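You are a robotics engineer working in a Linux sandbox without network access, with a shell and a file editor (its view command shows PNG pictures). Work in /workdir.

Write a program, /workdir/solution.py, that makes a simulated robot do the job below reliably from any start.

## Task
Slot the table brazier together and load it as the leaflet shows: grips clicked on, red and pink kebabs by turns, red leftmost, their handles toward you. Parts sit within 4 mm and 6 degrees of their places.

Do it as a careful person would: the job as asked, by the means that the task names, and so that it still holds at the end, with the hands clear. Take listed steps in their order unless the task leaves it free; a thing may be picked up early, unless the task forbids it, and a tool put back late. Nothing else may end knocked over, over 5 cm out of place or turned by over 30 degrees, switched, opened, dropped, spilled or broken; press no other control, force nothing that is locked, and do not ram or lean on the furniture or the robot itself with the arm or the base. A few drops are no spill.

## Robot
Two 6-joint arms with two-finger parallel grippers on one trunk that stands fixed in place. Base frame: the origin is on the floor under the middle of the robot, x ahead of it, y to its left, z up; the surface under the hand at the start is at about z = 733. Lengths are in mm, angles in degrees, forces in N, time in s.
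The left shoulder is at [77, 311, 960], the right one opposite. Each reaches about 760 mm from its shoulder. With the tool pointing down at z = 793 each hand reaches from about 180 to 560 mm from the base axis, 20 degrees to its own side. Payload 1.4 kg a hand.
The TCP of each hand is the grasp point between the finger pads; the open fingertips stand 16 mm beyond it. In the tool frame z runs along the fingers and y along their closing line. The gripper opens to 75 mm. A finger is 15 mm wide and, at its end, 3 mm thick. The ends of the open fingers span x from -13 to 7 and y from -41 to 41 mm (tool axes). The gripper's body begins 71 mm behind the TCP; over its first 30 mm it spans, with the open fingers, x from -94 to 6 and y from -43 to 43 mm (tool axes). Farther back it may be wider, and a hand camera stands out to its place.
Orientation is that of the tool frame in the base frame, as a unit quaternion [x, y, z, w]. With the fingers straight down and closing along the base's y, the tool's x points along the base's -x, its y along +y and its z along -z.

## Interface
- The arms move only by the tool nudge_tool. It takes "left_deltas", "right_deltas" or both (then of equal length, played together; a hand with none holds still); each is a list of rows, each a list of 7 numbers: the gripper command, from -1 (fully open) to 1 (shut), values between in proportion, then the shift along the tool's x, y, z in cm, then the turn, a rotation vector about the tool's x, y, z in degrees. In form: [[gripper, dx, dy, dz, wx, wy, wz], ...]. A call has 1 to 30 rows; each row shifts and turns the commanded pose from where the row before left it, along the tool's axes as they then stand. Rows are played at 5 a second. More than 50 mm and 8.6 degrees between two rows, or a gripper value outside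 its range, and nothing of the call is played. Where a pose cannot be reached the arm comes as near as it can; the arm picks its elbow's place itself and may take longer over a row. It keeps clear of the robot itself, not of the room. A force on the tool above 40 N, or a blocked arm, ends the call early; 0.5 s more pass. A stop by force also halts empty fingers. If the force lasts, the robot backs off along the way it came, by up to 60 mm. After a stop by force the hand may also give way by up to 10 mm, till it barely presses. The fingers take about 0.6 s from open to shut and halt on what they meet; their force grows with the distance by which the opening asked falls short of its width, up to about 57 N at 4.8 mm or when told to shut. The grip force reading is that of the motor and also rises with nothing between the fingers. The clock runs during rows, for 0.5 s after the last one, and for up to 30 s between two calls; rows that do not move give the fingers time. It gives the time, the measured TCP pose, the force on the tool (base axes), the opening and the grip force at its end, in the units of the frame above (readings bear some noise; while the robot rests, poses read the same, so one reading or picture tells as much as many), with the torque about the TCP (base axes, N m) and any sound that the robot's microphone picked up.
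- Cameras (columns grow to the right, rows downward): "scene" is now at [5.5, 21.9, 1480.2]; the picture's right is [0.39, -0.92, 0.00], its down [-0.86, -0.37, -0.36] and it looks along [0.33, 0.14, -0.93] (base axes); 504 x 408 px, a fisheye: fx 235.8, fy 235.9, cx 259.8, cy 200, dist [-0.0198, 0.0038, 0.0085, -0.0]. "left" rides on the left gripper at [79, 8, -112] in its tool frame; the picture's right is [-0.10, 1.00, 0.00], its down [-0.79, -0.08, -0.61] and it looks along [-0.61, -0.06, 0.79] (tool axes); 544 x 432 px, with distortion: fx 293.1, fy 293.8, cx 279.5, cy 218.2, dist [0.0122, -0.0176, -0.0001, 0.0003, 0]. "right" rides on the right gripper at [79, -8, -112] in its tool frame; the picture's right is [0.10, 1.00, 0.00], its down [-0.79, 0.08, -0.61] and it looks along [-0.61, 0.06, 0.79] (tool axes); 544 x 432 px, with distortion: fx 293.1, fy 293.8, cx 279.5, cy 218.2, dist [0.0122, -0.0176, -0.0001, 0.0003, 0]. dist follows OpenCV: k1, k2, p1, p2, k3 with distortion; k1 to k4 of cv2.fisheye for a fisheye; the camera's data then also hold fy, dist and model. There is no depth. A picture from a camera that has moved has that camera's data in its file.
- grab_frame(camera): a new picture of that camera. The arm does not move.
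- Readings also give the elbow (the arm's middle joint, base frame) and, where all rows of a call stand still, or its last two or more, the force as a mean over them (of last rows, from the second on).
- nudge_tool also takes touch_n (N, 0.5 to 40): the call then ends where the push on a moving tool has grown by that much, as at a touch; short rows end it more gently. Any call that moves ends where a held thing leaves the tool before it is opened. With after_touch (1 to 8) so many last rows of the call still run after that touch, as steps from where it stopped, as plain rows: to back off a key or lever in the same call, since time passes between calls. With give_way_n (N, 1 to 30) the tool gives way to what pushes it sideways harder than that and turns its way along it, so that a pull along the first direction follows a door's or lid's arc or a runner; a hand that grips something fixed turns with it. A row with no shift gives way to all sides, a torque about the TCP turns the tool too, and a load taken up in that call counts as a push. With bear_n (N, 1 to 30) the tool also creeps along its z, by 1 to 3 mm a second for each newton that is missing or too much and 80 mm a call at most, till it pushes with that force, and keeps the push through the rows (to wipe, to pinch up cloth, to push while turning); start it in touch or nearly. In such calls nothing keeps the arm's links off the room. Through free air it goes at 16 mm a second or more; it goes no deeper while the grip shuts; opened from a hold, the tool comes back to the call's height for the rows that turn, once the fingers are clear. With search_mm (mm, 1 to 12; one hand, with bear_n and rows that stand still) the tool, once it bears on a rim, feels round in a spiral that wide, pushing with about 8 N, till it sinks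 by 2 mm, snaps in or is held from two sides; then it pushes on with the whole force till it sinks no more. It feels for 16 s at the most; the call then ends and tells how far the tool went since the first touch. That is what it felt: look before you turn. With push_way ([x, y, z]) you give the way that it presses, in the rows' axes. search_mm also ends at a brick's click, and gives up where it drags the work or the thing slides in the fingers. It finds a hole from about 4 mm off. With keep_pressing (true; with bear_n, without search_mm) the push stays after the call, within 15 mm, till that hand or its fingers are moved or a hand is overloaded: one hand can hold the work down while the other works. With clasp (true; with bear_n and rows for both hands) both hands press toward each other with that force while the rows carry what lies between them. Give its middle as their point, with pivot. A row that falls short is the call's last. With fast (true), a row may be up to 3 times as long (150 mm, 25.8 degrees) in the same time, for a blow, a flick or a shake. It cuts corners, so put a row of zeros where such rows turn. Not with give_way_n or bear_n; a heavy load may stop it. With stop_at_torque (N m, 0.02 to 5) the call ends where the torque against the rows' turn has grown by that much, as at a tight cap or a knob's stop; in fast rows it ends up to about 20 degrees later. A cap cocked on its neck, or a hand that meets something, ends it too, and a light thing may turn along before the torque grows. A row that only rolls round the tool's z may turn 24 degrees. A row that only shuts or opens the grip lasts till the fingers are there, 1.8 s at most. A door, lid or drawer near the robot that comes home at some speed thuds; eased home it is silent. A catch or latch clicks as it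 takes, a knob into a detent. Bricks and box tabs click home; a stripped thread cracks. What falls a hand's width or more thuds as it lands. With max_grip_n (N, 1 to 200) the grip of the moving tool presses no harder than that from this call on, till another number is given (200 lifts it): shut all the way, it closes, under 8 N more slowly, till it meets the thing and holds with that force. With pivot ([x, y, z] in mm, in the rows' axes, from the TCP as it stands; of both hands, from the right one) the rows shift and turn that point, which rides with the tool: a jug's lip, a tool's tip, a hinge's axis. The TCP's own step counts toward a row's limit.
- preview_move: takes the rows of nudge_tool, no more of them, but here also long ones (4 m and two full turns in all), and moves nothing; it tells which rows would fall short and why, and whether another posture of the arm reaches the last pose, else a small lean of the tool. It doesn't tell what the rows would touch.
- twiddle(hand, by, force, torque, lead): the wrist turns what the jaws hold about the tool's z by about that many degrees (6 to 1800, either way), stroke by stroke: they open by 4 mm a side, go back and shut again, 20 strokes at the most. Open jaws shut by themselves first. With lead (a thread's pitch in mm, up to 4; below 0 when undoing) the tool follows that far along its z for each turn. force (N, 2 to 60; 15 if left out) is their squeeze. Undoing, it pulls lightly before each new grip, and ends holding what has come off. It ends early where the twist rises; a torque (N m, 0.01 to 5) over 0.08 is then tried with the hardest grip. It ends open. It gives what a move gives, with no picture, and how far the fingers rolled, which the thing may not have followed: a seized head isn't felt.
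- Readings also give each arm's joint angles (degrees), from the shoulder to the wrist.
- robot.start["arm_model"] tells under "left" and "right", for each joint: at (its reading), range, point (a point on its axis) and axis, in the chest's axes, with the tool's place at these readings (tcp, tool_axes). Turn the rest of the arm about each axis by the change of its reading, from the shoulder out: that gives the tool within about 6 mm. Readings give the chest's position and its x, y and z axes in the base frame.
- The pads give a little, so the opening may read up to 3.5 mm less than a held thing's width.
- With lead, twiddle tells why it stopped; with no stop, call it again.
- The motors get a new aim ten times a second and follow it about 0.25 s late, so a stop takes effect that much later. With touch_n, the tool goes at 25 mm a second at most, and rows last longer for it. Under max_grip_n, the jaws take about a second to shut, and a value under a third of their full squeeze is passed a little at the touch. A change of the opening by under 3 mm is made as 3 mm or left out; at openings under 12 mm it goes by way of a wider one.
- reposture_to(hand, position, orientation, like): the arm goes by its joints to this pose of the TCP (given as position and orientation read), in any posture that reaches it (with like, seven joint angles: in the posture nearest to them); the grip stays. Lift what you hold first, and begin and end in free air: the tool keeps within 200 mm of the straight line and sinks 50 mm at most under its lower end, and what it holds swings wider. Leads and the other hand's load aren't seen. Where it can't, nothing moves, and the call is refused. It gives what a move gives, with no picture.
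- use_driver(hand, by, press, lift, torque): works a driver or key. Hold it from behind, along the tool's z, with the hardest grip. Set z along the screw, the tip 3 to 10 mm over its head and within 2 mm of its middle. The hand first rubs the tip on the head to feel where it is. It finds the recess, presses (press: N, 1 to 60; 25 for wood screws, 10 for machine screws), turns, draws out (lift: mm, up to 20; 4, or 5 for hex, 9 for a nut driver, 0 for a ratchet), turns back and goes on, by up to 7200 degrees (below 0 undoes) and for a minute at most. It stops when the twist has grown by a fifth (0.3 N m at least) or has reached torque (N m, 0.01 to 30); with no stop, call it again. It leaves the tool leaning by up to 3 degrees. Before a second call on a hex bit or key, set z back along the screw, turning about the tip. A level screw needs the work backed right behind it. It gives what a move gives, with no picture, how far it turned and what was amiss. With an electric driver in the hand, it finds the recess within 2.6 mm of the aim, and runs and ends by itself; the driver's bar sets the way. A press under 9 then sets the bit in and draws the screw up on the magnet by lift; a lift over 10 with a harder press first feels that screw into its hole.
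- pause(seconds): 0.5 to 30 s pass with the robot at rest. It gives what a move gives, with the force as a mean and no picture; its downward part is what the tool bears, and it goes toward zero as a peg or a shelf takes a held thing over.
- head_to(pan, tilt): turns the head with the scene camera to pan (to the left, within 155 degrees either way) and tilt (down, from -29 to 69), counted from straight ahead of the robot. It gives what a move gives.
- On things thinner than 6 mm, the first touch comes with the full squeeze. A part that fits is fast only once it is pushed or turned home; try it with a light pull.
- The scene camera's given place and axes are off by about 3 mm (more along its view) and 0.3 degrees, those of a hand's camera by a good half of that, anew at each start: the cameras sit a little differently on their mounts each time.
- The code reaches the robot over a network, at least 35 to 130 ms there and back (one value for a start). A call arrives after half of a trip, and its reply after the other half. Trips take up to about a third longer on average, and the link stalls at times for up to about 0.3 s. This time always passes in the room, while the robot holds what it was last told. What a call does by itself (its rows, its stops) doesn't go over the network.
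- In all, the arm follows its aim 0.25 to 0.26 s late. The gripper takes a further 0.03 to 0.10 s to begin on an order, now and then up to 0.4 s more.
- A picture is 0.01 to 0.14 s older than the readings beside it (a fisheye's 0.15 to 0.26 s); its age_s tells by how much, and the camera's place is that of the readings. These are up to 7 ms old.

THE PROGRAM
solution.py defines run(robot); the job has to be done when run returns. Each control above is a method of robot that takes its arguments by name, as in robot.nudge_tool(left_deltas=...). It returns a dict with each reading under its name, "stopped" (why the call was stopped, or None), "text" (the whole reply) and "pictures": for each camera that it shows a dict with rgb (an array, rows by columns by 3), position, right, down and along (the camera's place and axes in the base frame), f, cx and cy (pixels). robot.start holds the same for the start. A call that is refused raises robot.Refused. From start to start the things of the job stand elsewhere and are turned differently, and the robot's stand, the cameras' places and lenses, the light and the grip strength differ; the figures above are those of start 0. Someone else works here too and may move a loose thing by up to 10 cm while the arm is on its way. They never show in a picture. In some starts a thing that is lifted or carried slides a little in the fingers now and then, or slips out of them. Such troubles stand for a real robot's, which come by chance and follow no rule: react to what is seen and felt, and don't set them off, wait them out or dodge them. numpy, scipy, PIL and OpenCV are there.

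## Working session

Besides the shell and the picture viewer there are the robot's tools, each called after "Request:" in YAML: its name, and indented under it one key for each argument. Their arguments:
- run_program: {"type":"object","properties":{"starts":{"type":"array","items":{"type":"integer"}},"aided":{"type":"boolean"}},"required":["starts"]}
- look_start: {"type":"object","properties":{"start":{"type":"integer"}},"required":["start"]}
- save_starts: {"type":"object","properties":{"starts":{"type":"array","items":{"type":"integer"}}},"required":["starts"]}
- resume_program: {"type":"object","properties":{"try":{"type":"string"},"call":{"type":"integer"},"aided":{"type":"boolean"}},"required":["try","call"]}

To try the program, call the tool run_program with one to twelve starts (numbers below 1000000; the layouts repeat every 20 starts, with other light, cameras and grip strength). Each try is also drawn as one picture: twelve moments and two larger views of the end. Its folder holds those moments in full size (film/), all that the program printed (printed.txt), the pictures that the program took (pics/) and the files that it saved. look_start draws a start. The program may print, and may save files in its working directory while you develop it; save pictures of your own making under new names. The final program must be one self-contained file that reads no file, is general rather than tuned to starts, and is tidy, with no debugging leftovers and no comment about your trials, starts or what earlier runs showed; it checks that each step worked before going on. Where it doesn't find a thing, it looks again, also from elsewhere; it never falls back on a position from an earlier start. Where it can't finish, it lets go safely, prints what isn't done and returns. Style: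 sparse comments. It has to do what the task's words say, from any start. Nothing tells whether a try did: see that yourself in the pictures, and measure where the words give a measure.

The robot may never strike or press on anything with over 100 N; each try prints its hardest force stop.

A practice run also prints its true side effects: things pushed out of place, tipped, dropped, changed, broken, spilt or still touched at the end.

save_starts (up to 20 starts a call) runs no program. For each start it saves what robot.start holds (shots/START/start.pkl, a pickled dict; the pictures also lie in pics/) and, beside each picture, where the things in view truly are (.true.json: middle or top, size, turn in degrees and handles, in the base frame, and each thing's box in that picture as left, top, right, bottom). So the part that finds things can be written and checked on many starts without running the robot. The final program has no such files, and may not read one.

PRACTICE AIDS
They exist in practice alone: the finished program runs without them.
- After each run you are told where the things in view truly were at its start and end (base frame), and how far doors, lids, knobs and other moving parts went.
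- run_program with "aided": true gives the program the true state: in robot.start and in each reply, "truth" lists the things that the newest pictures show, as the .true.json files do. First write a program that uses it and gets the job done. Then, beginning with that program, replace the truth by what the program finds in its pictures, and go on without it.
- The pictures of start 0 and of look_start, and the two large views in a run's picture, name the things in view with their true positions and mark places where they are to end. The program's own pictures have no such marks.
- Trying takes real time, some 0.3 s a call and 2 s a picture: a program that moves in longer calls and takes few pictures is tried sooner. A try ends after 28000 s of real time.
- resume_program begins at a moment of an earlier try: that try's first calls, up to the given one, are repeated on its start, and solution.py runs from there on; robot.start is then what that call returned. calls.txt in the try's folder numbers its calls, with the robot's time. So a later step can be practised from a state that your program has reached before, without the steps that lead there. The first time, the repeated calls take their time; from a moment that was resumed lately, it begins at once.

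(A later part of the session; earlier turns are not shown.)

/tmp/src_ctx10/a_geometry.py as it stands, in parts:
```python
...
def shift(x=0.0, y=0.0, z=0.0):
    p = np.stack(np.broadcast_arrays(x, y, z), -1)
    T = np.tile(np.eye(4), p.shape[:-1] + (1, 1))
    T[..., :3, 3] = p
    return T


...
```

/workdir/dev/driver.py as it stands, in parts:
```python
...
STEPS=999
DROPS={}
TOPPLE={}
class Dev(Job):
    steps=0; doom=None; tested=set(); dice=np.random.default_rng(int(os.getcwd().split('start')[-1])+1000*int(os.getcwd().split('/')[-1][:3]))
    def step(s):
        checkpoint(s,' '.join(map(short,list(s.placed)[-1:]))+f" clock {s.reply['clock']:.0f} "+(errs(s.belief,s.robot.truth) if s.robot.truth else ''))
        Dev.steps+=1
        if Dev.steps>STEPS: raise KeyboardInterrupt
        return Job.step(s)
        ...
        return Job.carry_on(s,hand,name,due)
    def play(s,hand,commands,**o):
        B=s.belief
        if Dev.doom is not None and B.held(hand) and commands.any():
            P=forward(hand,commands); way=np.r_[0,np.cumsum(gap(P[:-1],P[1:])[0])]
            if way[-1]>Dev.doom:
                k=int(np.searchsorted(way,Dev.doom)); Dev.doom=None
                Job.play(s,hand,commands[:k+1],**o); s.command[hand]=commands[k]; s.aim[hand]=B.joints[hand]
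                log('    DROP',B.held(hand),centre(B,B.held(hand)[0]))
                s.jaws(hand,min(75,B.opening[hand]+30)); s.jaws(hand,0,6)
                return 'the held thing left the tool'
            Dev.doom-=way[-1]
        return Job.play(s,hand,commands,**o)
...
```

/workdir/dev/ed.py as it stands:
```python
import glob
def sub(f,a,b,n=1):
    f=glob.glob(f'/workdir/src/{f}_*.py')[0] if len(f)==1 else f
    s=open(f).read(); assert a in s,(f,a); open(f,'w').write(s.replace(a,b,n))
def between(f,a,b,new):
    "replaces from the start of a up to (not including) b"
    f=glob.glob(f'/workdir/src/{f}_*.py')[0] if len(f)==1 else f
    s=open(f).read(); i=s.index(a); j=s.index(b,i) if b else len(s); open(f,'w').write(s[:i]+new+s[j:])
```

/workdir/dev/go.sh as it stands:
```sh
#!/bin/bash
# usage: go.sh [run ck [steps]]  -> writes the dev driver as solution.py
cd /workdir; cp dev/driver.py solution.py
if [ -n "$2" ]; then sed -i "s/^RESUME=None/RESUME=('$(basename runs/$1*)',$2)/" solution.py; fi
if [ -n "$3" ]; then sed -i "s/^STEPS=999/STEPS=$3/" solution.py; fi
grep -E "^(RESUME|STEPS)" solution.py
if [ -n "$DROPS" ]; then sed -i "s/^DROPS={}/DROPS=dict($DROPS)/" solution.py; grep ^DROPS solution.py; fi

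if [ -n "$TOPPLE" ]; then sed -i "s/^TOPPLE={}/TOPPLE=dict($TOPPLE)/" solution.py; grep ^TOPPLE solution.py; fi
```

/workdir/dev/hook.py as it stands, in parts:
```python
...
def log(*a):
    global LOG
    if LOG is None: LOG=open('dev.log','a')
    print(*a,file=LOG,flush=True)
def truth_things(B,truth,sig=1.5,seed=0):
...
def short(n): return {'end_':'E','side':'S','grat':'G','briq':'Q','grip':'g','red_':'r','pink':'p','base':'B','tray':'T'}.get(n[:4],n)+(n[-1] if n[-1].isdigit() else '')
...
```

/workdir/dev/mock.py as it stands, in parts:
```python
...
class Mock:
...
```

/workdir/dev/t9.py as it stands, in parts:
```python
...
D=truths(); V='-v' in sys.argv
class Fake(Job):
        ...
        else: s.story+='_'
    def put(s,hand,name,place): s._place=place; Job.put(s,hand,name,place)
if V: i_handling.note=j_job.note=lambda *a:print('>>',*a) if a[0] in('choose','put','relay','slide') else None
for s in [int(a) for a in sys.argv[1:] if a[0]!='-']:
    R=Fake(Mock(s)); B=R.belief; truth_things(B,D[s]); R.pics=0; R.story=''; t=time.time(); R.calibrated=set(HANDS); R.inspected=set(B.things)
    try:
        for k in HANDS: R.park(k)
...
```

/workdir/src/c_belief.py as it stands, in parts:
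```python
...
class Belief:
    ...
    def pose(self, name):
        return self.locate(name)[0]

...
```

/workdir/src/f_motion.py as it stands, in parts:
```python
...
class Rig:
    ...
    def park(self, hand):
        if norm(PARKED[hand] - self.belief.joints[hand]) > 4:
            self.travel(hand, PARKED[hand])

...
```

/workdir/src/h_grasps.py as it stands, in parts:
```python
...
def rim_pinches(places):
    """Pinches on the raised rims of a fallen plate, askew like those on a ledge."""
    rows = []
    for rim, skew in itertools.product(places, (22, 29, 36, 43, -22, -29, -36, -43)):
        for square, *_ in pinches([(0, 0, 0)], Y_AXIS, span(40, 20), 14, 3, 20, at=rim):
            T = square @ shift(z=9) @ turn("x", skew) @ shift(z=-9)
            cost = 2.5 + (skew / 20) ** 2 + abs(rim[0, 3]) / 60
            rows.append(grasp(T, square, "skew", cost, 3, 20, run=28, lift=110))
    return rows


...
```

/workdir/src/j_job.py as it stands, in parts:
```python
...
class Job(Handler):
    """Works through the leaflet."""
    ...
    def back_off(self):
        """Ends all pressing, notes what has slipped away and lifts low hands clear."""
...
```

```bash
cd /workdir/dev; python3 - <<'EOF'
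from ed import *
sub('h','cost = 2.5 + (skew / 20) ** 2 + abs(rim[0, 3]) / 60','cost = 2.5 + (skew / 20) ** 2 + (skew / 40) ** 20 + abs(rim[0, 3]) / 60')
f='/workdir/dev/driver.py'
sub(f,'TOPPLE={}\n','TOPPLE={}\nOFFSET={}\nUNTIL=99\n')
sub(f,'if Dev.steps>STEPS:','if Dev.steps>STEPS or len(s.placed)>=UNTIL:')
sub(f,'    def play(s,','''    def put(s,hand,name,place):
        if KINDS[name] not in OFFSET: return Job.put(s,hand,name,place)
        p=copy.copy(place); p.pose=place.pose@shift(*OFFSET.pop(KINDS[name])); log('    OFFSET',name)
        Job.put(s,hand,name,p); s.placed[name]=place
    def play(s,''')
open('/workdir/dev/go.sh','a').write('''if [ -n "$OFFSET" ]; then sed -i "s/^OFFSET={}/OFFSET=dict($OFFSET)/" solution.py; grep ^OFFSET solution.py; fi
if [ -n "$UNTIL" ]; then sed -i "s/^UNTIL=99/UNTIL=$UNTIL/" solution.py; grep ^UNTIL solution.py; fi
''')
EOF
cat > t67.py <<'EOF'
# mock: each part in turn is found 4.5 mm off its place right after placing; it must be taken again first
import sys; A=sys.argv[1:]; sys.argv[1:]=[a for a in A if a=='-v']
from t9 import *
Fake.reconsider=lambda s,n:None
j_job.print=lambda *a:None
for s in [int(a) for a in A if a[0]!='-']:
    R=Fake(Mock(s)); B=R.belief; truth_things(B,D[s]); R.pics=0; R.story=''; t=time.time(); R.calibrated=set(HANDS); R.inspected=set(B.things); done=set()
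    for k in HANDS: R.park(k)
    for k in range(120):
        try:
            for n in set(R.placed)-done:
                done.add(n); R.setbacks=0; kind=KINDS[n]; B.things[n].local=B.things[n].local@shift(*{'briquette':(0,3.5,0),'grate':(2,3,0),'red_kebab':(4.5,0,0),'pink_kebab':(4.5,0,0)}.get(kind,(0,0,8))); R.story+=f'<{short(n)}'
            if R.step(): break
        except Setback as e:
            R.story+=f' !!{e} '; R.setbacks+=1
            if R.setbacks>4: break
            R.back_off()
    print(s,R.story,f'{time.time()-t:.0f}s',flush=True)
EOF
(OMP_NUM_THREADS=1 python3 t67.py 9 2 5 11 0 > /tmp/a.txt 2>&1 & OMP_NUM_THREADS=1 python3 t67.py 14 17 3 8 16 > /tmp/b.txt 2>&1; wait); cat /tmp/a.txt /tmp/b.txt | cut -c1-420
```

```text
9 R_L_R_L0 <E1L0 LR1 <E2R1 L0 <S1L0 L1 <S2L1 L0 <GL !!no way there 0 L0 <Q2L0 R1 <Q1R1 RL0 <g1L0 RL_R1 <g2R1 R0 <r3L0 R1 <r1L1 R2 <r2R2 R0 <p3L0 R1 <p1L1 R2 <p2R2  45s
2 L0 <E1L0 LR1 <E2R1 L0 <S1L0 L1 <S2L1 L0 <GL0 L0 <Q1L0 R1 <Q2R1 RL0 <g1L0 R1 <g2R1 R0 <r3L0 R1 <r1L1 R2 <r2R2 R0 <p3L0 R1 <p1L1 R2 <p2L2  27s
5 R_L0 <E1L0 LR1 <E2R1 L0 <S1L0 L1 <S2L1 L0 <GL0 L0 <Q2L0 R1 <Q1R1 RL0 <g1L0 RL1 <g2R1 R0 <r3L0 R1 <r1L1 R2 <r2R2 R0 <p2L0 R1 <p1R1 R2 <p3R2  29s
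11 L_L_L0 <E1L0 LR1 <E2R1 L0 <S1L0 L1 <S2L1 L0 <GL !!no way there 0 L0 <Q2L0 L1 <Q1L1 L0 <g1L0 LR1 <g2R1 R0 <r1L0 R1 <r3L1 R2 <r2L2 R0 <p3L0 R1 <p2L1 R2 <p1R2  42s
0 L_L0 <E1L0 LR1 <E2R1 L0 <S1L0 L1 <S2L1 L0 <GL0 L0 <Q2L0 L1 <Q1L1 RL0 <g2L0 RL1 <g1R1 R0 <r3L0 R1 <r1L1 R2 <r2L2 R0 <p3L0 R1 <p1L1 R2 <p2R2  26s
14 L_L0 <E1L0 L1 <E2R1 L0 <S1L0 L1 <S2L1 L0 <GL !!no way there 0 L0 <Q2L0 L1 <Q1L1 L0 <g1L0 RL1 <g2R1 L0 <r3L0 R1 <r2L1 R2 <r1L2 R0 <p3L0 R1 <p1L1 R2 <p2R2  29s
17 LRL0 <E1L0 LR1 <E2R1 L0 <S1L0 L1 <S2L1 L0 <GL0 L0 <Q2L0 L1 <Q1L1 R_RL0 <g1L0 R_LR1 <g2R1 L0 <r2L0 R1 <r1L1 R2 <r3L2 R0 <p1L0 R1 <p2L1 R2 <p3R2  39s
3 L_L0 <E1L0 LR1 <E2R1 L0 <S1L0 L1 <S2L1 L0 <GL !!no way there 0 L0 <Q2L0 L1 <Q1L1 RL0 <g1L0 R_LR1 <g2R1 R0 <r3L0 R1 <r1L1 R2 <r2L2 R0 <p1L0 R1 <p2L1 R2 <p3R2  34s
8 R_L0 <E1L0 LR1 <E2R1 L0 <S1L0 L1 <S2L1 L0 <GL !!no way there 0 L0 <Q1L0 R1 <Q2R1 RL0 <g2L0 LR1 <g1R1 R0 <r3L0 R1 <r2L1 R2 <r1R2 R0 <p2L0 R1 <p3R1 R2 <p1R2  30s
16 R_L_LRL0 <E1L0 LR1 <E2R1 L0 <S1L0 L1 <S2L1 L0 <GL !!no way there 0 L0 <Q1L0 L1 <Q2L1 L0 <g1L0 R1 <g2R1 R0 <r3L0 R1 <r2L1 R2 <r1R2 R0 <p2L0 R1 <p1L1 R2 <p3R2  40s
```

```bash
cd /workdir; cp -r src bak/src_ctx16b; DROPS="side_plate=0.6" OFFSET="briquette=(1.5,3.6,0)" UNTIL=8 bash dev/go.sh
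```

```text
RESUME=None
STEPS=999
DROPS=dict(side_plate=0.6)
OFFSET=dict(briquette=(1.5,3.6,0))
UNTIL=8
```

Request:
run_program:
  starts: [69,71,74,63,72,64,61,88]
  aided: true

```text
start 69: the program ran to its end; ended at 815 s after 475 calls; force stops 0; side effects: none; picture: runs/054_start69/film.png
truly, at the start (base frame, mm): brazier base middle [524.0, 94.0, 747.0], turned 172.0 degrees; brazier end plate middle [550.0, 380.0, 801.0], turned -90.0 degrees; notched side plate middle [440.0, 380.0, 776.0], turned -90.0 degrees; brazier end plate middle [701.0, 368.0, 744.0], turned -15.0 degrees; notched side plate middle [495.0, 380.0, 776.0], turned -90.0 degrees; coal grate middle [313.0, 384.0, 749.0], turned -87.0 degrees; charcoal briquette middle [302.0, 96.0, 749.0], turned -4.0 degrees; charcoal briquette middle [398.0, -73.0, 749.0], turned -175.0 degrees; lamb cube kebab middle [500.0, -198.0, 751.0], turned -88.0 degrees; minced kebab middle [503.0, -292.0, 751.0], turned -88.0 degrees; lamb cube kebab middle [501.0, -245.0, 751.0], turned -88.0 degrees; minced kebab middle [507.0, -433.0, 751.0], turned -88.0 degrees; lamb cube kebab middle [506.0, -386.0, 751.0], turned -88.0 degrees; minced kebab middle [504.0, -339.0, 751.0], turned -88.0 degrees; wooden carrying grip middle [293.0, -184.0, 739.0], turned 33.0 degrees; wooden carrying grip middle [311.0, -321.0, 739.0], turned 110.0 degrees
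truly, at the end (base frame, mm): brazier base middle [478.0, 46.0, 747.0], turned 105.0 degrees; brazier end plate middle [446.0, 164.0, 803.0], turned -165.0 degrees; notched side plate middle [541.0, 63.0, 808.0], turned -75.0 degrees; brazier end plate middle [511.0, -72.0, 803.0], turned 15.0 degrees; notched side plate middle [416.0, 29.0, 808.0], turned 105.0 degrees; coal grate middle [480.0, 46.0, 791.0], turned -75.0 degrees; charcoal briquette middle [460.0, 112.0, 795.0], turned -75.0 degrees; charcoal briquette middle [495.0, -19.0, 795.0], turned 105.0 degrees; lamb cube kebab middle [500.0, -198.0, 751.0], turned -88.0 degrees; minced kebab middle [503.0, -292.0, 751.0], turned -88.0 degrees; lamb cube kebab middle [501.0, -245.0, 751.0], turned -88.0 degrees; lamb cube kebab middle [506.0, -386.0, 751.0], turned -88.0 degrees; minced kebab middle [504.0, -339.0, 751.0], turned -88.0 degrees; wooden carrying grip middle [446.0, 164.0, 863.0], turned -165.0 degrees; wooden carrying grip middle [311.0, -321.0, 739.0], turned 110.0 degrees; leaflet middle [804.0, 31.0, 866.0], turned -89.0 degrees
setback: lost sight of briquette1
setback: the move was stopped
side_plate1 has slipped out of the fingers
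briquette2 does not sit right

start 71: the program ran to its end; ended at 1012 s after 571 calls; force stops 0; side effects: none; picture: runs/054_start71/film.png
truly, at the start (base frame, mm): brazier base middle [528.0, 110.0, 747.0], turned -85.0 degrees; brazier end plate middle [550.0, 430.0, 801.0], turned -90.0 degrees; notched side plate middle [440.0, 430.0, 776.0], turned -90.0 degrees; brazier end plate middle [721.0, 449.0, 744.0], turned -101.0 degrees; notched side plate middle [495.0, 430.0, 776.0], turned -90.0 degrees; coal grate middle [322.0, 449.0, 749.0], turned -92.0 degrees; charcoal briquette middle [309.0, 240.0, 749.0], turned 96.0 degrees; charcoal briquette middle [371.0, 222.0, 749.0], turned -87.0 degrees; lamb cube kebab middle [520.0, -137.0, 751.0], turned -87.0 degrees; minced kebab middle [526.0, -230.0, 751.0], turned -87.0 degrees; lamb cube kebab middle [523.0, -183.0, 751.0], turned -87.0 degrees; minced kebab middle [534.0, -371.0, 751.0], turned -87.0 degrees; lamb cube kebab middle [531.0, -324.0, 751.0], turned -87.0 degrees; minced kebab middle [528.0, -277.0, 751.0], turned -87.0 degrees; wooden carrying grip middle [340.0, -25.0, 739.0], turned -153.0 degrees; wooden carrying grip middle [323.0, -174.0, 746.0], turned -101.0 degrees
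truly, at the end (base frame, mm): brazier base middle [491.0, 91.0, 747.0], turned -81.0 degrees; brazier end plate middle [470.0, 211.0, 804.0], turned 9.0 degrees; notched side plate middle [433.0, 41.0, 816.0], turned 100.0 degrees; brazier end plate middle [511.0, -29.0, 803.0], turned -171.0 degrees; notched side plate middle [554.0, 102.0, 808.0], turned 99.0 degrees; coal grate middle [492.0, 92.0, 791.0], turned -81.0 degrees; charcoal briquette middle [503.0, 24.0, 795.0], turned 100.0 degrees; charcoal briquette middle [483.0, 158.0, 795.0], turned -80.0 degrees; lamb cube kebab middle [520.0, -137.0, 751.0], turned -87.0 degrees; minced kebab middle [526.0, -230.0, 751.0], turned -87.0 degrees; lamb cube kebab middle [523.0, -183.0, 751.0], turned -87.0 degrees; lamb cube kebab middle [531.0, -324.0, 751.0], turned -87.0 degrees; minced kebab middle [528.0, -277.0, 751.0], turned -87.0 degrees; wooden carrying grip middle [340.0, -25.0, 739.0], turned -153.0 degrees; wooden carrying grip middle [470.0, 211.0, 863.0], turned 9.0 degrees; leaflet middle [812.0, 47.0, 866.0], turned -90.0 degrees
setback: the move was stopped
side_plate1 has slipped out of the fingers
setback: lost sight of side_plate1
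side_plate1 does not sit right
setback: lost sight of side_plate1
side_plate1 does not sit right
setback: lost sight of side_plate1
side_plate1 does not sit right
setback: side_plate2 did not come along
side_plate2 has slipped out of the fingers
setback: lost sight of side_plate1
setback: lost sight of grate
setback: lost sight of grip2

start 74: the program ran to its end; ended at 619 s after 352 calls; force stops 0; side effects: none; picture: runs/054_start74/film.png
truly, at the start (base frame, mm): brazier base middle [507.0, 111.0, 747.0], turned -87.0 degrees; brazier end plate middle [550.0, 430.0, 801.0], turned -90.0 degrees; notched side plate middle [440.0, 430.0, 776.0], turned -90.0 degrees; brazier end plate middle [605.0, 430.0, 801.0], turned -90.0 degrees; notched side plate middle [495.0, 430.0, 776.0], turned -90.0 degrees; coal grate middle [337.0, 404.0, 749.0], turned -88.0 degrees; charcoal briquette middle [317.0, 172.0, 749.0], turned 111.0 degrees; charcoal briquette middle [330.0, -14.0, 749.0], turned 30.0 degrees; lamb cube kebab middle [495.0, -148.0, 751.0], turned -92.0 degrees; minced kebab middle [492.0, -242.0, 751.0], turned -92.0 degrees; lamb cube kebab middle [493.0, -195.0, 751.0], turned -92.0 degrees; minced kebab middle [488.0, -383.0, 751.0], turned -92.0 degrees; lamb cube kebab middle [489.0, -336.0, 751.0], turned -92.0 degrees; minced kebab middle [491.0, -289.0, 751.0], turned -92.0 degrees; wooden carrying grip middle [304.0, -167.0, 739.0], turned 66.0 degrees; wooden carrying grip middle [281.0, -275.0, 746.0], turned -63.0 degrees
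truly, at the end (base frame, mm): brazier base middle [501.0, 90.0, 747.0], turned -82.0 degrees; brazier end plate middle [485.0, 211.0, 803.0], turned 8.0 degrees; notched side plate middle [565.0, 99.0, 808.0], turned -82.0 degrees; brazier end plate middle [516.0, -31.0, 803.0], turned -172.0 degrees; notched side plate middle [436.0, 81.0, 808.0], turned 97.0 degrees; coal grate middle [503.0, 91.0, 791.0], turned -83.0 degrees; charcoal briquette middle [491.0, 157.0, 795.0], turned 98.0 degrees; charcoal briquette middle [511.0, 22.0, 795.0], turned -82.0 degrees; lamb cube kebab middle [495.0, -148.0, 751.0], turned -92.0 degrees; minced kebab middle [492.0, -242.0, 751.0], turned -92.0 degrees; lamb cube kebab middle [493.0, -195.0, 751.0], turned -92.0 degrees; minced kebab middle [491.0, -289.0, 751.0], turned -92.0 degrees; wooden carrying grip middle [304.0, -167.0, 739.0], turned 66.0 degrees; wooden carrying grip middle [485.0, 211.0, 863.0], turned 8.0 degrees; leaflet middle [767.0, 56.0, 866.0], turned -94.0 degrees; enamel kebab tray middle [491.0, -265.0, 739.0], turned -92.0 degrees
setback: side_plate1 did not come along
side_plate1 has slipped out of the fingers
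briquette2 does not sit right
setback: missed briquette2
setback: missed briquette2

start 63: the program ran to its end; ended at 377 s after 216 calls; force stops 0; side effects: none; picture: runs/054_start63/film.png
truly, at the start (base frame, mm): brazier base middle [513.0, 92.0, 747.0], turned -85.0 degrees; brazier end plate middle [550.0, 430.0, 801.0], turned -90.0 degrees; notched side plate middle [440.0, 430.0, 776.0], turned -90.0 degrees; brazier end plate middle [753.0, 437.0, 744.0], turned 102.0 degrees; notched side plate middle [495.0, 430.0, 776.0], turned -90.0 degrees; coal grate middle [335.0, 511.0, 749.0], turned -81.0 degrees; charcoal briquette middle [292.0, 153.0, 749.0], turned -103.0 degrees; charcoal briquette middle [337.0, -21.0, 749.0], turned 74.0 degrees; lamb cube kebab middle [525.0, -166.0, 751.0], turned -92.0 degrees; minced kebab middle [522.0, -260.0, 751.0], turned -92.0 degrees; lamb cube kebab middle [524.0, -213.0, 751.0], turned -92.0 degrees; minced kebab middle [518.0, -401.0, 751.0], turned -92.0 degrees; lamb cube kebab middle [520.0, -354.0, 751.0], turned -92.0 degrees; minced kebab middle [521.0, -307.0, 751.0], turned -92.0 degrees; wooden carrying grip middle [293.0, -122.0, 739.0], turned -77.0 degrees; wooden carrying grip middle [299.0, -209.0, 739.0], turned 103.0 degrees
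truly, at the end (base frame, mm): brazier base middle [498.0, 55.0, 747.0], turned -84.0 degrees; brazier end plate middle [485.0, 176.0, 803.0], turned -174.0 degrees; notched side plate middle [346.0, 259.0, 734.0], turned -164.0 degrees; brazier end plate middle [510.0, -67.0, 803.0], turned -174.0 degrees; notched side plate middle [433.0, 47.0, 808.0], turned 96.0 degrees; coal grate middle [335.0, 511.0, 749.0], turned -81.0 degrees; charcoal briquette middle [292.0, 153.0, 749.0], turned -103.0 degrees; charcoal briquette middle [337.0, -21.0, 749.0], turned 74.0 degrees; lamb cube kebab middle [525.0, -166.0, 751.0], turned -92.0 degrees; minced kebab middle [522.0, -260.0, 751.0], turned -92.0 degrees; lamb cube kebab middle [524.0, -213.0, 751.0], turned -92.0 degrees; minced kebab middle [518.0, -401.0, 751.0], turned -92.0 degrees; lamb cube kebab middle [520.0, -354.0, 751.0], turned -92.0 degrees; minced kebab middle [521.0, -307.0, 751.0], turned -92.0 degrees; wooden carrying grip middle [293.0, -122.0, 739.0], turned -77.0 degrees; wooden carrying grip middle [299.0, -209.0, 739.0], turned 103.0 degrees
setback: the move was stopped
side_plate1 has slipped out of the fingers
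setback: lost sight of side_plate1
setback: no way to take a side_plate to its place
setback: no way to take a side_plate to its place
setback: no way to take a side_plate to its place
setback: no way to take a side_plate to its place
setback: no way to take a side_plate to its place
setback: no way to take a side_plate to its place
setback: no way to take a side_plate to its place
not done: grate, side_plate1, red_kebab1, red_kebab2, red_kebab3, pink_kebab1, pink_kebab2, pink_kebab3, briquette1, briquette2, grip1, grip2

start 72: the program ran to its end; ended at 642 s after 290 calls; force stops 0; side effects: none; picture: runs/054_start72/film.png
truly, at the start (base frame, mm): brazier base middle [473.0, -1.0, 747.0], turned 86.0 degrees; brazier end plate middle [500.0, 330.0, 801.0], turned -90.0 degrees; notched side plate middle [390.0, 330.0, 776.0], turned -90.0 degrees; brazier end plate middle [668.0, 298.0, 744.0], turned 88.0 degrees; notched side plate middle [445.0, 330.0, 776.0], turned -90.0 degrees; coal grate middle [284.0, 351.0, 749.0], turned -91.0 degrees; charcoal briquette middle [241.0, 88.0, 749.0], turned 134.0 degrees; charcoal briquette middle [268.0, -118.0, 749.0], turned -50.0 degrees; lamb cube kebab middle [441.0, -228.0, 751.0], turned -87.0 degrees; minced kebab middle [446.0, -322.0, 751.0], turned -87.0 degrees; lamb cube kebab middle [444.0, -275.0, 751.0], turned -87.0 degrees; minced kebab middle [455.0, -462.0, 751.0], turned -87.0 degrees; lamb cube kebab middle [452.0, -415.0, 751.0], turned -87.0 degrees; minced kebab middle [449.0, -368.0, 751.0], turned -87.0 degrees; wooden carrying grip middle [230.0, -224.0, 739.0], turned -77.0 degrees; wooden carrying grip middle [239.0, -435.0, 739.0], turned 37.0 degrees
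truly, at the end (base frame, mm): brazier base middle [449.0, 17.0, 747.0], turned 90.0 degrees; brazier end plate middle [448.0, 139.0, 804.0], turned -179.0 degrees; notched side plate middle [347.0, 327.0, 749.0], turned -90.0 degrees; brazier end plate middle [450.0, -105.0, 804.0], turned 0.0 degrees; notched side plate middle [290.0, 260.0, 754.0], turned -96.0 degrees; coal grate middle [283.0, 351.0, 749.0], turned -91.0 degrees; charcoal briquette middle [241.0, 88.0, 749.0], turned 134.0 degrees; charcoal briquette middle [268.0, -118.0, 749.0], turned -50.0 degrees; lamb cube kebab middle [441.0, -228.0, 751.0], turned -87.0 degrees; minced kebab middle [446.0, -322.0, 751.0], turned -87.0 degrees; lamb cube kebab middle [444.0, -275.0, 751.0], turned -87.0 degrees; minced kebab middle [455.0, -462.0, 751.0], turned -87.0 degrees; lamb cube kebab middle [452.0, -415.0, 751.0], turned -87.0 degrees; minced kebab middle [449.0, -368.0, 751.0], turned -87.0 degrees; wooden carrying grip middle [230.0, -224.0, 739.0], turned -77.0 degrees; wooden carrying grip middle [239.0, -435.0, 739.0], turned 37.0 degrees
setback: the move was stopped
side_plate1 has slipped out of the fingers
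setback: lost sight of side_plate2
setback: the move was stopped
side_plate2 has slipped out of the fingers
setback: lost sight of side_plate1
setback: no side_plate found
setback: no way to take a side_plate to its place
setback: no way to take a side_plate to its place
setback: no way to take a side_plate to its place
not done: grate, side_plate1, side_plate2, red_kebab1, red_kebab2, red_kebab3, pink_kebab1, pink_kebab2, pink_kebab3, briquette1, briquette2, grip1, grip2

start 64: the program ran to its end; ended at 652 s after 341 calls; force stops 0; side effects: none; picture: runs/054_start64/film.png
truly, at the start (base frame, mm): brazier base middle [465.0, 124.0, 747.0], turned -91.0 degrees; brazier end plate middle [500.0, 430.0, 801.0], turned -90.0 degrees; notched side plate middle [390.0, 430.0, 776.0], turned -90.0 degrees; brazier end plate middle [630.0, 481.0, 746.0], turned -94.0 degrees; notched side plate middle [445.0, 430.0, 776.0], turned -90.0 degrees; coal grate middle [283.0, 442.0, 749.0], turned 91.0 degrees; charcoal briquette middle [315.0, 184.0, 749.0], turned 100.0 degrees; charcoal briquette middle [272.0, 39.0, 749.0], turned 71.0 degrees; lamb cube kebab middle [463.0, -146.0, 751.0], turned -103.0 degrees; minced kebab middle [441.0, -237.0, 751.0], turned -103.0 degrees; lamb cube kebab middle [452.0, -191.0, 751.0], turned -103.0 degrees; minced kebab middle [409.0, -374.0, 751.0], turned -103.0 degrees; lamb cube kebab middle [420.0, -329.0, 751.0], turned -103.0 degrees; minced kebab middle [431.0, -283.0, 751.0], turned -103.0 degrees; wooden carrying grip middle [223.0, -168.0, 739.0], turned 86.0 degrees; wooden carrying grip middle [216.0, -277.0, 739.0], turned 103.0 degrees
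truly, at the end (base frame, mm): brazier base middle [479.0, 88.0, 747.0], turned -86.0 degrees; brazier end plate middle [469.0, 209.0, 803.0], turned -176.0 degrees; notched side plate middle [390.0, 429.0, 776.0], turned -90.0 degrees; brazier end plate middle [488.0, -34.0, 803.0], turned 4.0 degrees; notched side plate middle [414.0, 83.0, 808.0], turned 94.0 degrees; coal grate middle [283.0, 442.0, 749.0], turned 91.0 degrees; charcoal briquette middle [315.0, 184.0, 749.0], turned 100.0 degrees; charcoal briquette middle [272.0, 39.0, 749.0], turned 71.0 degrees; lamb cube kebab middle [463.0, -146.0, 751.0], turned -103.0 degrees; minced kebab middle [441.0, -237.0, 751.0], turned -103.0 degrees; lamb cube kebab middle [452.0, -191.0, 751.0], turned -103.0 degrees; minced kebab middle [409.0, -374.0, 751.0], turned -103.0 degrees; lamb cube kebab middle [420.0, -329.0, 751.0], turned -103.0 degrees; minced kebab middle [431.0, -283.0, 751.0], turned -103.0 degrees; wooden carrying grip middle [223.0, -168.0, 739.0], turned 86.0 degrees; wooden carrying grip middle [216.0, -277.0, 739.0], turned 103.0 degrees
setback: side_plate1 did not come along
setback: lost sight of side_plate1
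side_plate1 does not sit right
setback: side_plate2 did not come along
side_plate2 has slipped out of the fingers
setback: missed side_plate1
setback: missed side_plate1
setback: missed side_plate1
setback: missed side_plate1
setback: missed side_plate1
setback: lost sight of side_plate1
setback: missed side_plate1
not done: grate, side_plate1, red_kebab1, red_kebab2, red_kebab3, pink_kebab1, pink_kebab2, pink_kebab3, briquette1, briquette2, grip1, grip2

start 61: the program ran to its end; ended at 996 s after 570 calls; force stops 0; side effects: none; picture: runs/054_start61/film.png
truly, at the start (base frame, mm): brazier base middle [561.0, -34.0, 747.0], turned 95.0 degrees; brazier end plate middle [550.0, 280.0, 801.0], turned -90.0 degrees; notched side plate middle [440.0, 280.0, 776.0], turned -90.0 degrees; brazier end plate middle [642.0, 371.0, 745.0], turned -62.0 degrees; notched side plate middle [495.0, 280.0, 776.0], turned -90.0 degrees; coal grate middle [350.0, 221.0, 749.0], turned -89.0 degrees; charcoal briquette middle [336.0, -72.0, 749.0], turned 138.0 degrees; charcoal briquette middle [283.0, -157.0, 749.0], turned -166.0 degrees; lamb cube kebab middle [503.0, -303.0, 751.0], turned -83.0 degrees; minced kebab middle [515.0, -397.0, 751.0], turned -83.0 degrees; lamb cube kebab middle [509.0, -350.0, 751.0], turned -83.0 degrees; minced kebab middle [532.0, -537.0, 751.0], turned -83.0 degrees; lamb cube kebab middle [526.0, -490.0, 751.0], turned -83.0 degrees; minced kebab middle [520.0, -443.0, 751.0], turned -83.0 degrees; wooden carrying grip middle [376.0, -173.0, 739.0], turned -2.0 degrees; wooden carrying grip middle [323.0, -462.0, 746.0], turned -102.0 degrees
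truly, at the end (base frame, mm): brazier base middle [468.0, -64.0, 747.0], turned 89.0 degrees; brazier end plate middle [468.0, 58.0, 803.0], turned 179.0 degrees; notched side plate middle [402.0, -63.0, 808.0], turned -90.0 degrees; notched side plate middle [532.0, -64.0, 808.0], turned -90.0 degrees; coal grate middle [469.0, -65.0, 791.0], turned -91.0 degrees; charcoal briquette middle [469.0, 4.0, 795.0], turned -91.0 degrees; charcoal briquette middle [466.0, -131.0, 795.0], turned -91.0 degrees; minced kebab middle [515.0, -397.0, 751.0], turned -83.0 degrees; minced kebab middle [532.0, -537.0, 751.0], turned -83.0 degrees; lamb cube kebab middle [526.0, -490.0, 751.0], turned -83.0 degrees; minced kebab middle [520.0, -443.0, 751.0], turned -83.0 degrees; wooden carrying grip middle [286.0, -87.0, 739.0], turned 12.0 degrees; wooden carrying grip middle [468.0, 58.0, 863.0], turned -1.0 degrees; leaflet middle [809.0, -51.0, 866.0], turned -92.0 degrees
setback: lost sight of end_plate1
setback: the move was stopped
side_plate1 has slipped out of the fingers
setback: lost sight of side_plate1
setback: the move was stopped
side_plate2 has slipped out of the fingers
briquette1 does not sit right
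setback: lost sight of grip1

start 88: the program ran to its end; ended at 564 s after 270 calls; force stops 0; side effects: none; picture: runs/054_start88/film.png
truly, at the start (base frame, mm): brazier base middle [519.0, 0.0, 747.0], turned -78.0 degrees; brazier end plate middle [550.0, 330.0, 801.0], turned -90.0 degrees; notched side plate middle [440.0, 330.0, 776.0], turned -90.0 degrees; brazier end plate middle [668.0, 365.0, 745.0], turned -57.0 degrees; notched side plate middle [495.0, 330.0, 776.0], turned -90.0 degrees; coal grate middle [346.0, 384.0, 749.0], turned -87.0 degrees; charcoal briquette middle [328.0, 198.0, 749.0], turned 99.0 degrees; charcoal briquette middle [316.0, 22.0, 749.0], turned 86.0 degrees; lamb cube kebab middle [535.0, -266.0, 751.0], turned -100.0 degrees; minced kebab middle [519.0, -358.0, 751.0], turned -100.0 degrees; lamb cube kebab middle [527.0, -312.0, 751.0], turned -100.0 degrees; minced kebab middle [496.0, -497.0, 751.0], turned -100.0 degrees; lamb cube kebab middle [503.0, -451.0, 751.0], turned -100.0 degrees; minced kebab middle [511.0, -405.0, 751.0], turned -100.0 degrees; wooden carrying grip middle [304.0, -88.0, 739.0], turned -142.0 degrees; wooden carrying grip middle [278.0, -228.0, 739.0], turned 148.0 degrees
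truly, at the end (base frame, mm): brazier base middle [485.0, 15.0, 747.0], turned -89.0 degrees; brazier end plate middle [483.0, 137.0, 804.0], turned -179.0 degrees; notched side plate middle [342.0, 254.0, 765.0], turned -155.0 degrees; brazier end plate middle [489.0, -107.0, 804.0], turned 2.0 degrees; notched side plate middle [498.0, 332.0, 776.0], turned -90.0 degrees; coal grate middle [346.0, 384.0, 749.0], turned -87.0 degrees; charcoal briquette middle [316.0, 215.0, 749.0], turned 92.0 degrees; charcoal briquette middle [316.0, 22.0, 749.0], turned 86.0 degrees; lamb cube kebab middle [535.0, -266.0, 751.0], turned -100.0 degrees; minced kebab middle [519.0, -358.0, 751.0], turned -100.0 degrees; lamb cube kebab middle [527.0, -312.0, 751.0], turned -100.0 degrees; minced kebab middle [496.0, -497.0, 751.0], turned -100.0 degrees; lamb cube kebab middle [503.0, -451.0, 751.0], turned -100.0 degrees; minced kebab middle [511.0, -405.0, 751.0], turned -100.0 degrees; wooden carrying grip middle [304.0, -88.0, 739.0], turned -142.0 degrees; wooden carrying grip middle [278.0, -228.0, 739.0], turned 148.0 degrees
setback: the move was stopped
side_plate1 has slipped out of the fingers
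setback: side_plate2 did not come along
setback: lost sight of side_plate2
side_plate2 has slipped out of the fingers
setback: missed side_plate1
setback: missed side_plate2
setback: missed side_plate2
setback: missed side_plate2
setback: lost sight of side_plate2
not done: grate, side_plate1, side_plate2, red_kebab1, red_kebab2, red_kebab3, pink_kebab1, pink_kebab2, pink_kebab3, briquette1, briquette2, grip1, grip2
```

```bash
cd /workdir/dev; python3 lg.py 054_start64 | awk '/choose .*side_plate/{f=1} f' | grep -v doubt | cut -c1-200 | head -80
```

```text
  choose ('left', 'side_plate1') flat [0.9 0. 60.9 179.4 0. -14.1] 0.6
  at grasp [0.1 0.7 -0.7]
  closed 2.9 [1.1 -0.1 -0.9 0.1 -0.1 0. ]
  DROP ['side_plate1'] [392.4 432. 803.8]
  !! f_motion.Setback: side_plate1 did not come along fetch:347 pick:86
CK 135 E1 clock 265 S1:319/32 t=314
  put side_plate1 left ('side_plate', 0) [0.4 inf]
  blind [0. -0.9 71.7 -0.1 0. -0.3]
  mouth [-0.4 -1.5 72.7 -0.2 0.1 0.1] [2.2 0.3 1.9 0.2 1.5 0.3]
  dip (0, 0) [-0.8 -0.3 54.5 0.4 0.3 0. ] [0.7 -0.6 -0.5]
  halt 42 [-2. 0.3 41.9 0.4 0.4 -0.1]
  halt [0.6 -0.5 42.9 -0.4 -0. 0. ]
  down [0.2 0.6 -4.6 0.1 -0.3 -0.1] [-0.5 -0.1 -1.6]
  !! f_motion.Lost: lost sight of side_plate1 carry_on:34 carry_on:309 put:36 put:266
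  fallen side_plate1 [413.8 83.6 809.4] 3 [485. 137. 755. 74. -15. -29.] 0.48 [487. 132. 766. -30. -114. 105.] 0.45 [490. 119. 755. 74. -20. -29.] 0.51 [495. 137. 741. 85. 
  fallen side_plate1 [413.8 83.6 809.4] 5 [487. 140. 760. 78. -18. -28.] 0.49 [491. 110. 749. 85. -22. -23.] 0.46 [490. 126. 753. 84. -22. -27.] 0.47 [488. 126. 758. 73. -1
CK 176 S1 clock 353 t=415
  choose ('left', 'side_plate2') flat [0.9 0. 60.9 179.4 0. -14.1] 0.7
  at grasp [-1.8 -0.8 -0. ]
  closed 2.9 [-0.4 -0.8 0.2 -0.4 -0.2 0. ]
  DROP ['side_plate2'] [445.9 429.1 803.6]
  !! f_motion.Setback: side_plate2 did not come along fetch:347 pick:86
  fallen side_plate1 [447.4 455.5 734.5] 3 [410. 455. 734. 69. 69. 69.] 0.41 [441. 515. 794. 100. -73. -38.] 0.31 [395. 447. 767. 67. 84. 88.] 0.37 [406. 417. 756. 51. 78. 
  fallen side_plate1 [413.8 83.6 809.4] 5 [410. 455. 734. 69. 69. 69.] 0.42 [434. 101. 750. -39. -6. -4.] 0.42 [435. 84. 754. -53. 4. 6.] 0.44 [432. 92. 757. -51. -9. -8.] 
  fallen side_plate2 [447.8 429. 808.6] 3 [576. -549. 805. 1. -180. 0.] 0.00 [447. 431. 738. -3. 3. -90.] 0.75 [410. 394. 749. -27. 30. -85.] 0.51 [466. 393. 778. 86. -86. 
CK 217 E1 clock 454 t=515
  choose ('left', 'side_plate2') flat [0.9 0. 60.9 179.4 0. -14.1] 0.8
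  at grasp [0.8 -0.4 -0.7]
  closed 2.9 [-0.9 0.1 -1.3 0.2 -0.1 -0.2]
  in hand 2.9 [-0.7 -0. -1.5 -0.2 -0.1 0. ]
CK 225 E1 clock 473 t=529
  put side_plate2 left ('side_plate', 0) [0.4 inf]
  blind [-0.5 -0.2 73.5 0.2 0.1 0.2]
  mouth [-2.3 -0.1 73.9 0.2 0. -0.1] [0.4 0.2 0.3 0.1 0.1 0.1]
  dip (0, 0) [-1.2 0. 57. -0.2 0.1 -0. ] [-0.2 -1.1 2.1]
  halt 42 [-1.1 0.3 42.2 -0.2 0.1 -0.1]
  halt [0.5 -0. 42.4 0. 0.2 0.1]
  down [0.4 0.6 -1. 0.3 -0.3 -0.1] [-0.4 0.2 2. ]
  placed [-0.1 0.5 -0.6 0.3 -0.2 -0. ]
CK 243 S2 clock 501 t=567
  choose ('right', 'side_plate1') flat [54.9 0. 6.1 0. -40. 0. ] 10.3
  at grasp [0. -1. 1.]
  closed 0.0 [0.1 0.5 0.7 -0.2 0.3 -0.2]
  !! f_motion.Setback: missed side_plate1 fetch:347 pick:82 seize:20 seize:78
CK 262 S2 clock 534 S1:655/87 t=589
  choose ('right', 'side_plate1') flat [57.3 0. 7.5 0. -20. 0. ] 10.2
  at grasp [-1.1 -0.4 -1.2]
  closed 0.0 [0.6 1.2 -1.1 -0.1 -0. 0.1]
  !! f_motion.Setback: missed side_plate1 fetch:347 pick:82 seize:20 seize:78
CK 276 S2 clock 553 S1:656/87 t=601
  choose ('right', 'side_plate1') flat [-5.1 0. 6.1 0. -40. 0. ] 10.6
  at grasp [-1.7 0.9 -0.6]
  closed 0.0 [-0.3 0.4 0.1 -0. 0. -0.2]
  !! f_motion.Setback: missed side_plate1 fetch:347 pick:82 seize:20 seize:78
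CK 291 S2 clock 575 S1:656/86 t=616
  choose ('right', 'side_plate1') flat [-5.1 0. 6.1 0. -40. 0. ] 12.5
  at grasp [-0.5 0.4 -1. ]
  closed 0.0 [-0.5 0.1 -0.4 0.1 0.1 0.1]
  !! f_motion.Setback: missed side_plate1 fetch:347 pick:82 seize:20 seize:78
CK 307 S2 clock 597 S1:656/86 t=632
  choose ('right', 'side_plate1') flat [57.3 0. 7.5 0. -20. 0. ] 12.3
  at grasp [0.8 -0. 0.5]
  closed 0.0 [2.2 0.7 0.4 -0.2 0.3 -0.2]
  !! f_motion.Setback: missed side_plate1 fetch:347 pick:82 seize:20 seize:78
CK 321 S2 clock 616 S1:656/87 t=645
  choose ('right', 'side_plate1') skew [0.9 3.4 -1. 21.1 -39.5 7.7] 14.4
  !! f_motion.Lost: lost sight of side_plate1 fetch:347 pick:82 seize:20 seize:65 confirm:27
CK 330 S2 clock 634 S1:656/86 t=658
  choose ('right', 'side_plate1') flat [54.9 0. 6.1 0. -40. 0. ] 14.0
  at grasp [0.2 -0.3 -1.3]
  closed 0.0 [-0.3 0.5 -1.5 -0.1 -0.2 -0.1]
  !! f_motion.Setback: missed side_plate1 fetch:347 pick:82 seize:20 seize:78
CK 341 end t=670
```

```bash
cd /workdir/dev; python3 lg.py 054_start71 | awk '/choose .*side_plate/{f=1} /choose .*briq/{f=0} f' | grep -v "doubt\|at grasp\|blind\|halt" | cut -c1-200 | head -110
```

```text
  choose ('left', 'side_plate1') flat [0.9 0. 60.9 179.4 0. -14.1] 0.6
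  closed 2.7 [0.6 0.3 -1.4 0.3 0.1 0.1]
  in hand 2.7 [0.6 0.1 -1.5 -0.5 0.1 0.3]
CK 155 E1 clock 292 t=333
  put side_plate1 left ('side_plate', 0) [0.4 inf]
  DROP ['side_plate1'] [448. 439.3 864.4]
  !! f_motion.Setback: the move was stopped carry_on:34 carry_on:309 put:36 put:211 go:265 travel:257
  fallen side_plate1 [448.5 439.2 868.4] 3 [630. -544. 805. 180. 0. 0.] 0.06 [454. 435. 739. 7. -6. -89.] 0.58 [453. 432. 746. 9. -3. -89.] 0.60 [453. 415. 751. 2. -11. -90
CK 171 E1 clock 321 S1:39/0 t=367
  choose ('left', 'side_plate1') flat [0.9 0. 60.9 179.4 0. -14.1] 0.8
  closed 3.0 [-1.5 -5.4 0.4 1. -0.2 -0.2]
  in hand 2.7 [-1.1 0.2 3.7 0.1 -0.5 0.2]
CK 179 E1 clock 338 S1:35/1 t=383
  put side_plate1 left ('side_plate', 0) [0.4 inf]
  mouth [0.7 0.9 64. -0.2 -1.9 -0. ] [0.6 0.3 0.4 0.2 0.2 0.2]
  dip (0, 0) [0.1 1.8 52.5 0.3 -0.2 0.2] [-1.7 -0.5 -2.6]
  down [2.7 1.7 2.2 0.2 -0.3 0.1] [-1.8 2. 5.2]
  !! f_motion.Lost: lost sight of side_plate1 carry_on:34 carry_on:309 put:36 put:266
CK 206 S1 clock 386 S1:46/1 t=446
  reconsider side_plate1 [(0.45), (0.53)] [0.5 -5.6 3.2 -4.8 2.7 1.8]
  choose ('left', 'side_plate1') flat [0.9 0. 60.9 179.4 0. -14.1] 0.7
  closed 3.0 [0.2 0.7 -0.3 -0.5 -0.1 0.1]
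  in hand 3.0 [4.7 -0.2 5. 2.4 -7.4 0.1]
CK 219 E1 clock 406 S1:47/0 t=468
  put side_plate1 left ('side_plate', 0) [0.5 inf]
  mouth [-0.2 -0.2 71.4 0.2 0.5 -0.1] [5.2 0.3 3.6 0.2 3.7 0.2]
  dip (0, 0) [0.2 2.7 54.9 0.5 -0.1 -0.1] [-2.4 -0.3 -0.2]
  down [3.4 1.9 1.9 0.6 -0.1 0.4] [-1.7 3. 4.9]
  !! f_motion.Lost: lost sight of side_plate1 carry_on:34 carry_on:309 put:36 put:266
CK 252 S1 clock 454 S1:48/3 t=532
  reconsider side_plate1 [(0.41), (0.52)] [-4.4 0.3 -1.1 -0.9 8.5 2.1]
  choose ('left', 'side_plate1') flat [1.9 0. 60.7 177.8 0. -28.2] 1.1
  closed 2.7 [-2.5 0. -0.8 0.3 0.4 -0.1]
  in hand 2.7 [0.8 0.2 0.9 -0.1 -1.8 0.5]
CK 266 E1 clock 479 S1:50/0 t=554
  put side_plate1 left ('side_plate', 0) [0.4 inf]
  mouth [-0.7 -1.6 72.6 -0.1 0.3 0. ] [2.6 0.3 2. 0.2 1.7 0.2]
  dip (0, 0) [-0.8 -0.8 56.3 -0.1 0. -0.1] [0.7 -0.7 1.4]
  down [-0.5 1.5 0.8 0.2 0.5 -0. ] [-1.2 -0.2 3.9]
  !! f_motion.Lost: lost sight of side_plate1 carry_on:34 carry_on:309 put:36 put:266
  fallen side_plate1 [429.3 87.7 807.8] 3 [424. 80. 780. -7. 10. 102.] 0.46 [502. 127. 745. 72. -14. -21.] 0.27 [506. 124. 753. 74. -10. -25.] 0.27 [497. 126. 751. 85. -18.
  fallen side_plate1 [429.3 87.7 807.8] 5 [432. 74. 770. -9. 9. 104.] 0.44 [500. 130. 750. 76. -12. -22.] 0.28 [489. 101. 746. 83. -11. -8.] 0.24 [501. 134. 764. 84. -12. -
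CK 306 S1 clock 548 t=637
  choose ('left', 'side_plate2') flat [0.9 0. 60.9 179.4 0. -14.1] 0.9
  closed 2.7 [1.4 0.6 1.6 0.3 -0.2 0.1]
  DROP ['side_plate2'] [500.2 436.6 802.6]
  !! f_motion.Setback: side_plate2 did not come along fetch:347 pick:86
  fallen side_plate1 [429.3 87.7 807.8] 3 [631. -545. 805. 180. 1. 0.] 0.14 [432. 75. 767. -9. 9. 101.] 0.60 [392. 95. 821. 114. 136. -2.] 0.51 [397. 80. 756. 6. 1. -80.] 0
  fallen side_plate2 [504.6 441.5 770.5] 3 [500. 436. 740. 0. 0. -90.] 0.72 [500. 436. 740. 0. 0. -90.] 0.72 [500. 436. 740. 0. 0. -90.] 0.73 [513. 388. 778. 89. -76. -67.]
CK 340 E1 clock 626 S1:49/2 t=702
  choose ('left', 'side_plate1') flat [38. 0. 61. 180. 0. 0.] 1.7
  closed 2.7 [-0.5 -0.5 -1.4 0.4 -0.2 0.1]
  in hand 2.7 [-0.2 0.2 -1.4 0.1 -0.2 0.1]
CK 350 E1 clock 647 S1:48/0 t=718
  put side_plate1 left ('side_plate', 0) [0.4 inf]
  mouth [-1. -0.4 74.1 0.4 -0.1 -0. ] [2.4 0.4 1.8 0.2 1.4 0.2]
  dip (0, 0) [0.8 0.2 54.5 0. -0.3 0.1] [-0.5 0.4 -0.4]
  down [-2.3 0.2 1.4 -0. 0.6 -0.2] [0.3 -1.7 4.2]
  !! f_motion.Lost: lost sight of side_plate1 carry_on:34 carry_on:309 put:36 put:266
CK 377 S1 clock 688 S1:52/3 t=764
  reconsider side_plate1 [(0.51), (0.41)] [-0.6 -20. -2.7 -14.5 3.3 2.6]
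  choose ('left', 'side_plate2') flat [40.7 0. 60.3 175. 0. -42. ] 2.8
  closed 2.7 [-0.3 -0.2 -0.3 0.2 0.1 -0.1]
  in hand 2.7 [0.5 0.1 -0.3 -0.1 0.1 0.1]
CK 391 S1 clock 709 S1:49/1 t=782
  put side_plate2 left ('side_plate', 1) [1.2 inf]
  mouth [-0.5 -1.4 73.3 -0.2 -0.6 -0.3] [0.3 0.3 0.4 0.2 0.1 0.1]
  dip (0, 0) [0.1 -0.6 52.7 -0. -0. -0.1] [0.4 0.2 -2.3]
  down [0.5 -0.1 -1.3 -0.2 0.1 -0.1] [-0.1 0.7 1.6]
  placed [0.4 -0.1 0.5 -0.8 0.1 -0. ]
CK 415 S2 clock 744 S1:48/1 t=835
  choose ('left', 'grate') flat [0. -1.4 23.8 -118.7 118.7 16.7] 1.0
  closed 5.7 [-1.7 -0.5 -0.3 -0. -0.3 0.1]
  in hand 5.7 [-2. 0. 0.1 -0. -0.5 0.1]
CK 425 S2 clock 760 S1:48/1 t=848
  put grate left ('grate', 0) [inf 0.5]
  mouth [-0.1 1.5 77.1 -0.5 -0.1 0. ] [0.2 0.4 0.2 0.1 0.1 0.1]
  dip (0, 0) [-0.2 -0.8 58.6 -0.2 0.1 -0.1] [-1. -0. -1.4]
  down [0.7 0.6 -1.2 0.2 -0.1 0. ] [0.6 -0.6 1.9]
  !! f_motion.Lost: lost sight of grate carry_on:34 carry_on:309 put:36 put:266
CK 452 G clock 807 S1:48/1 t=900
```

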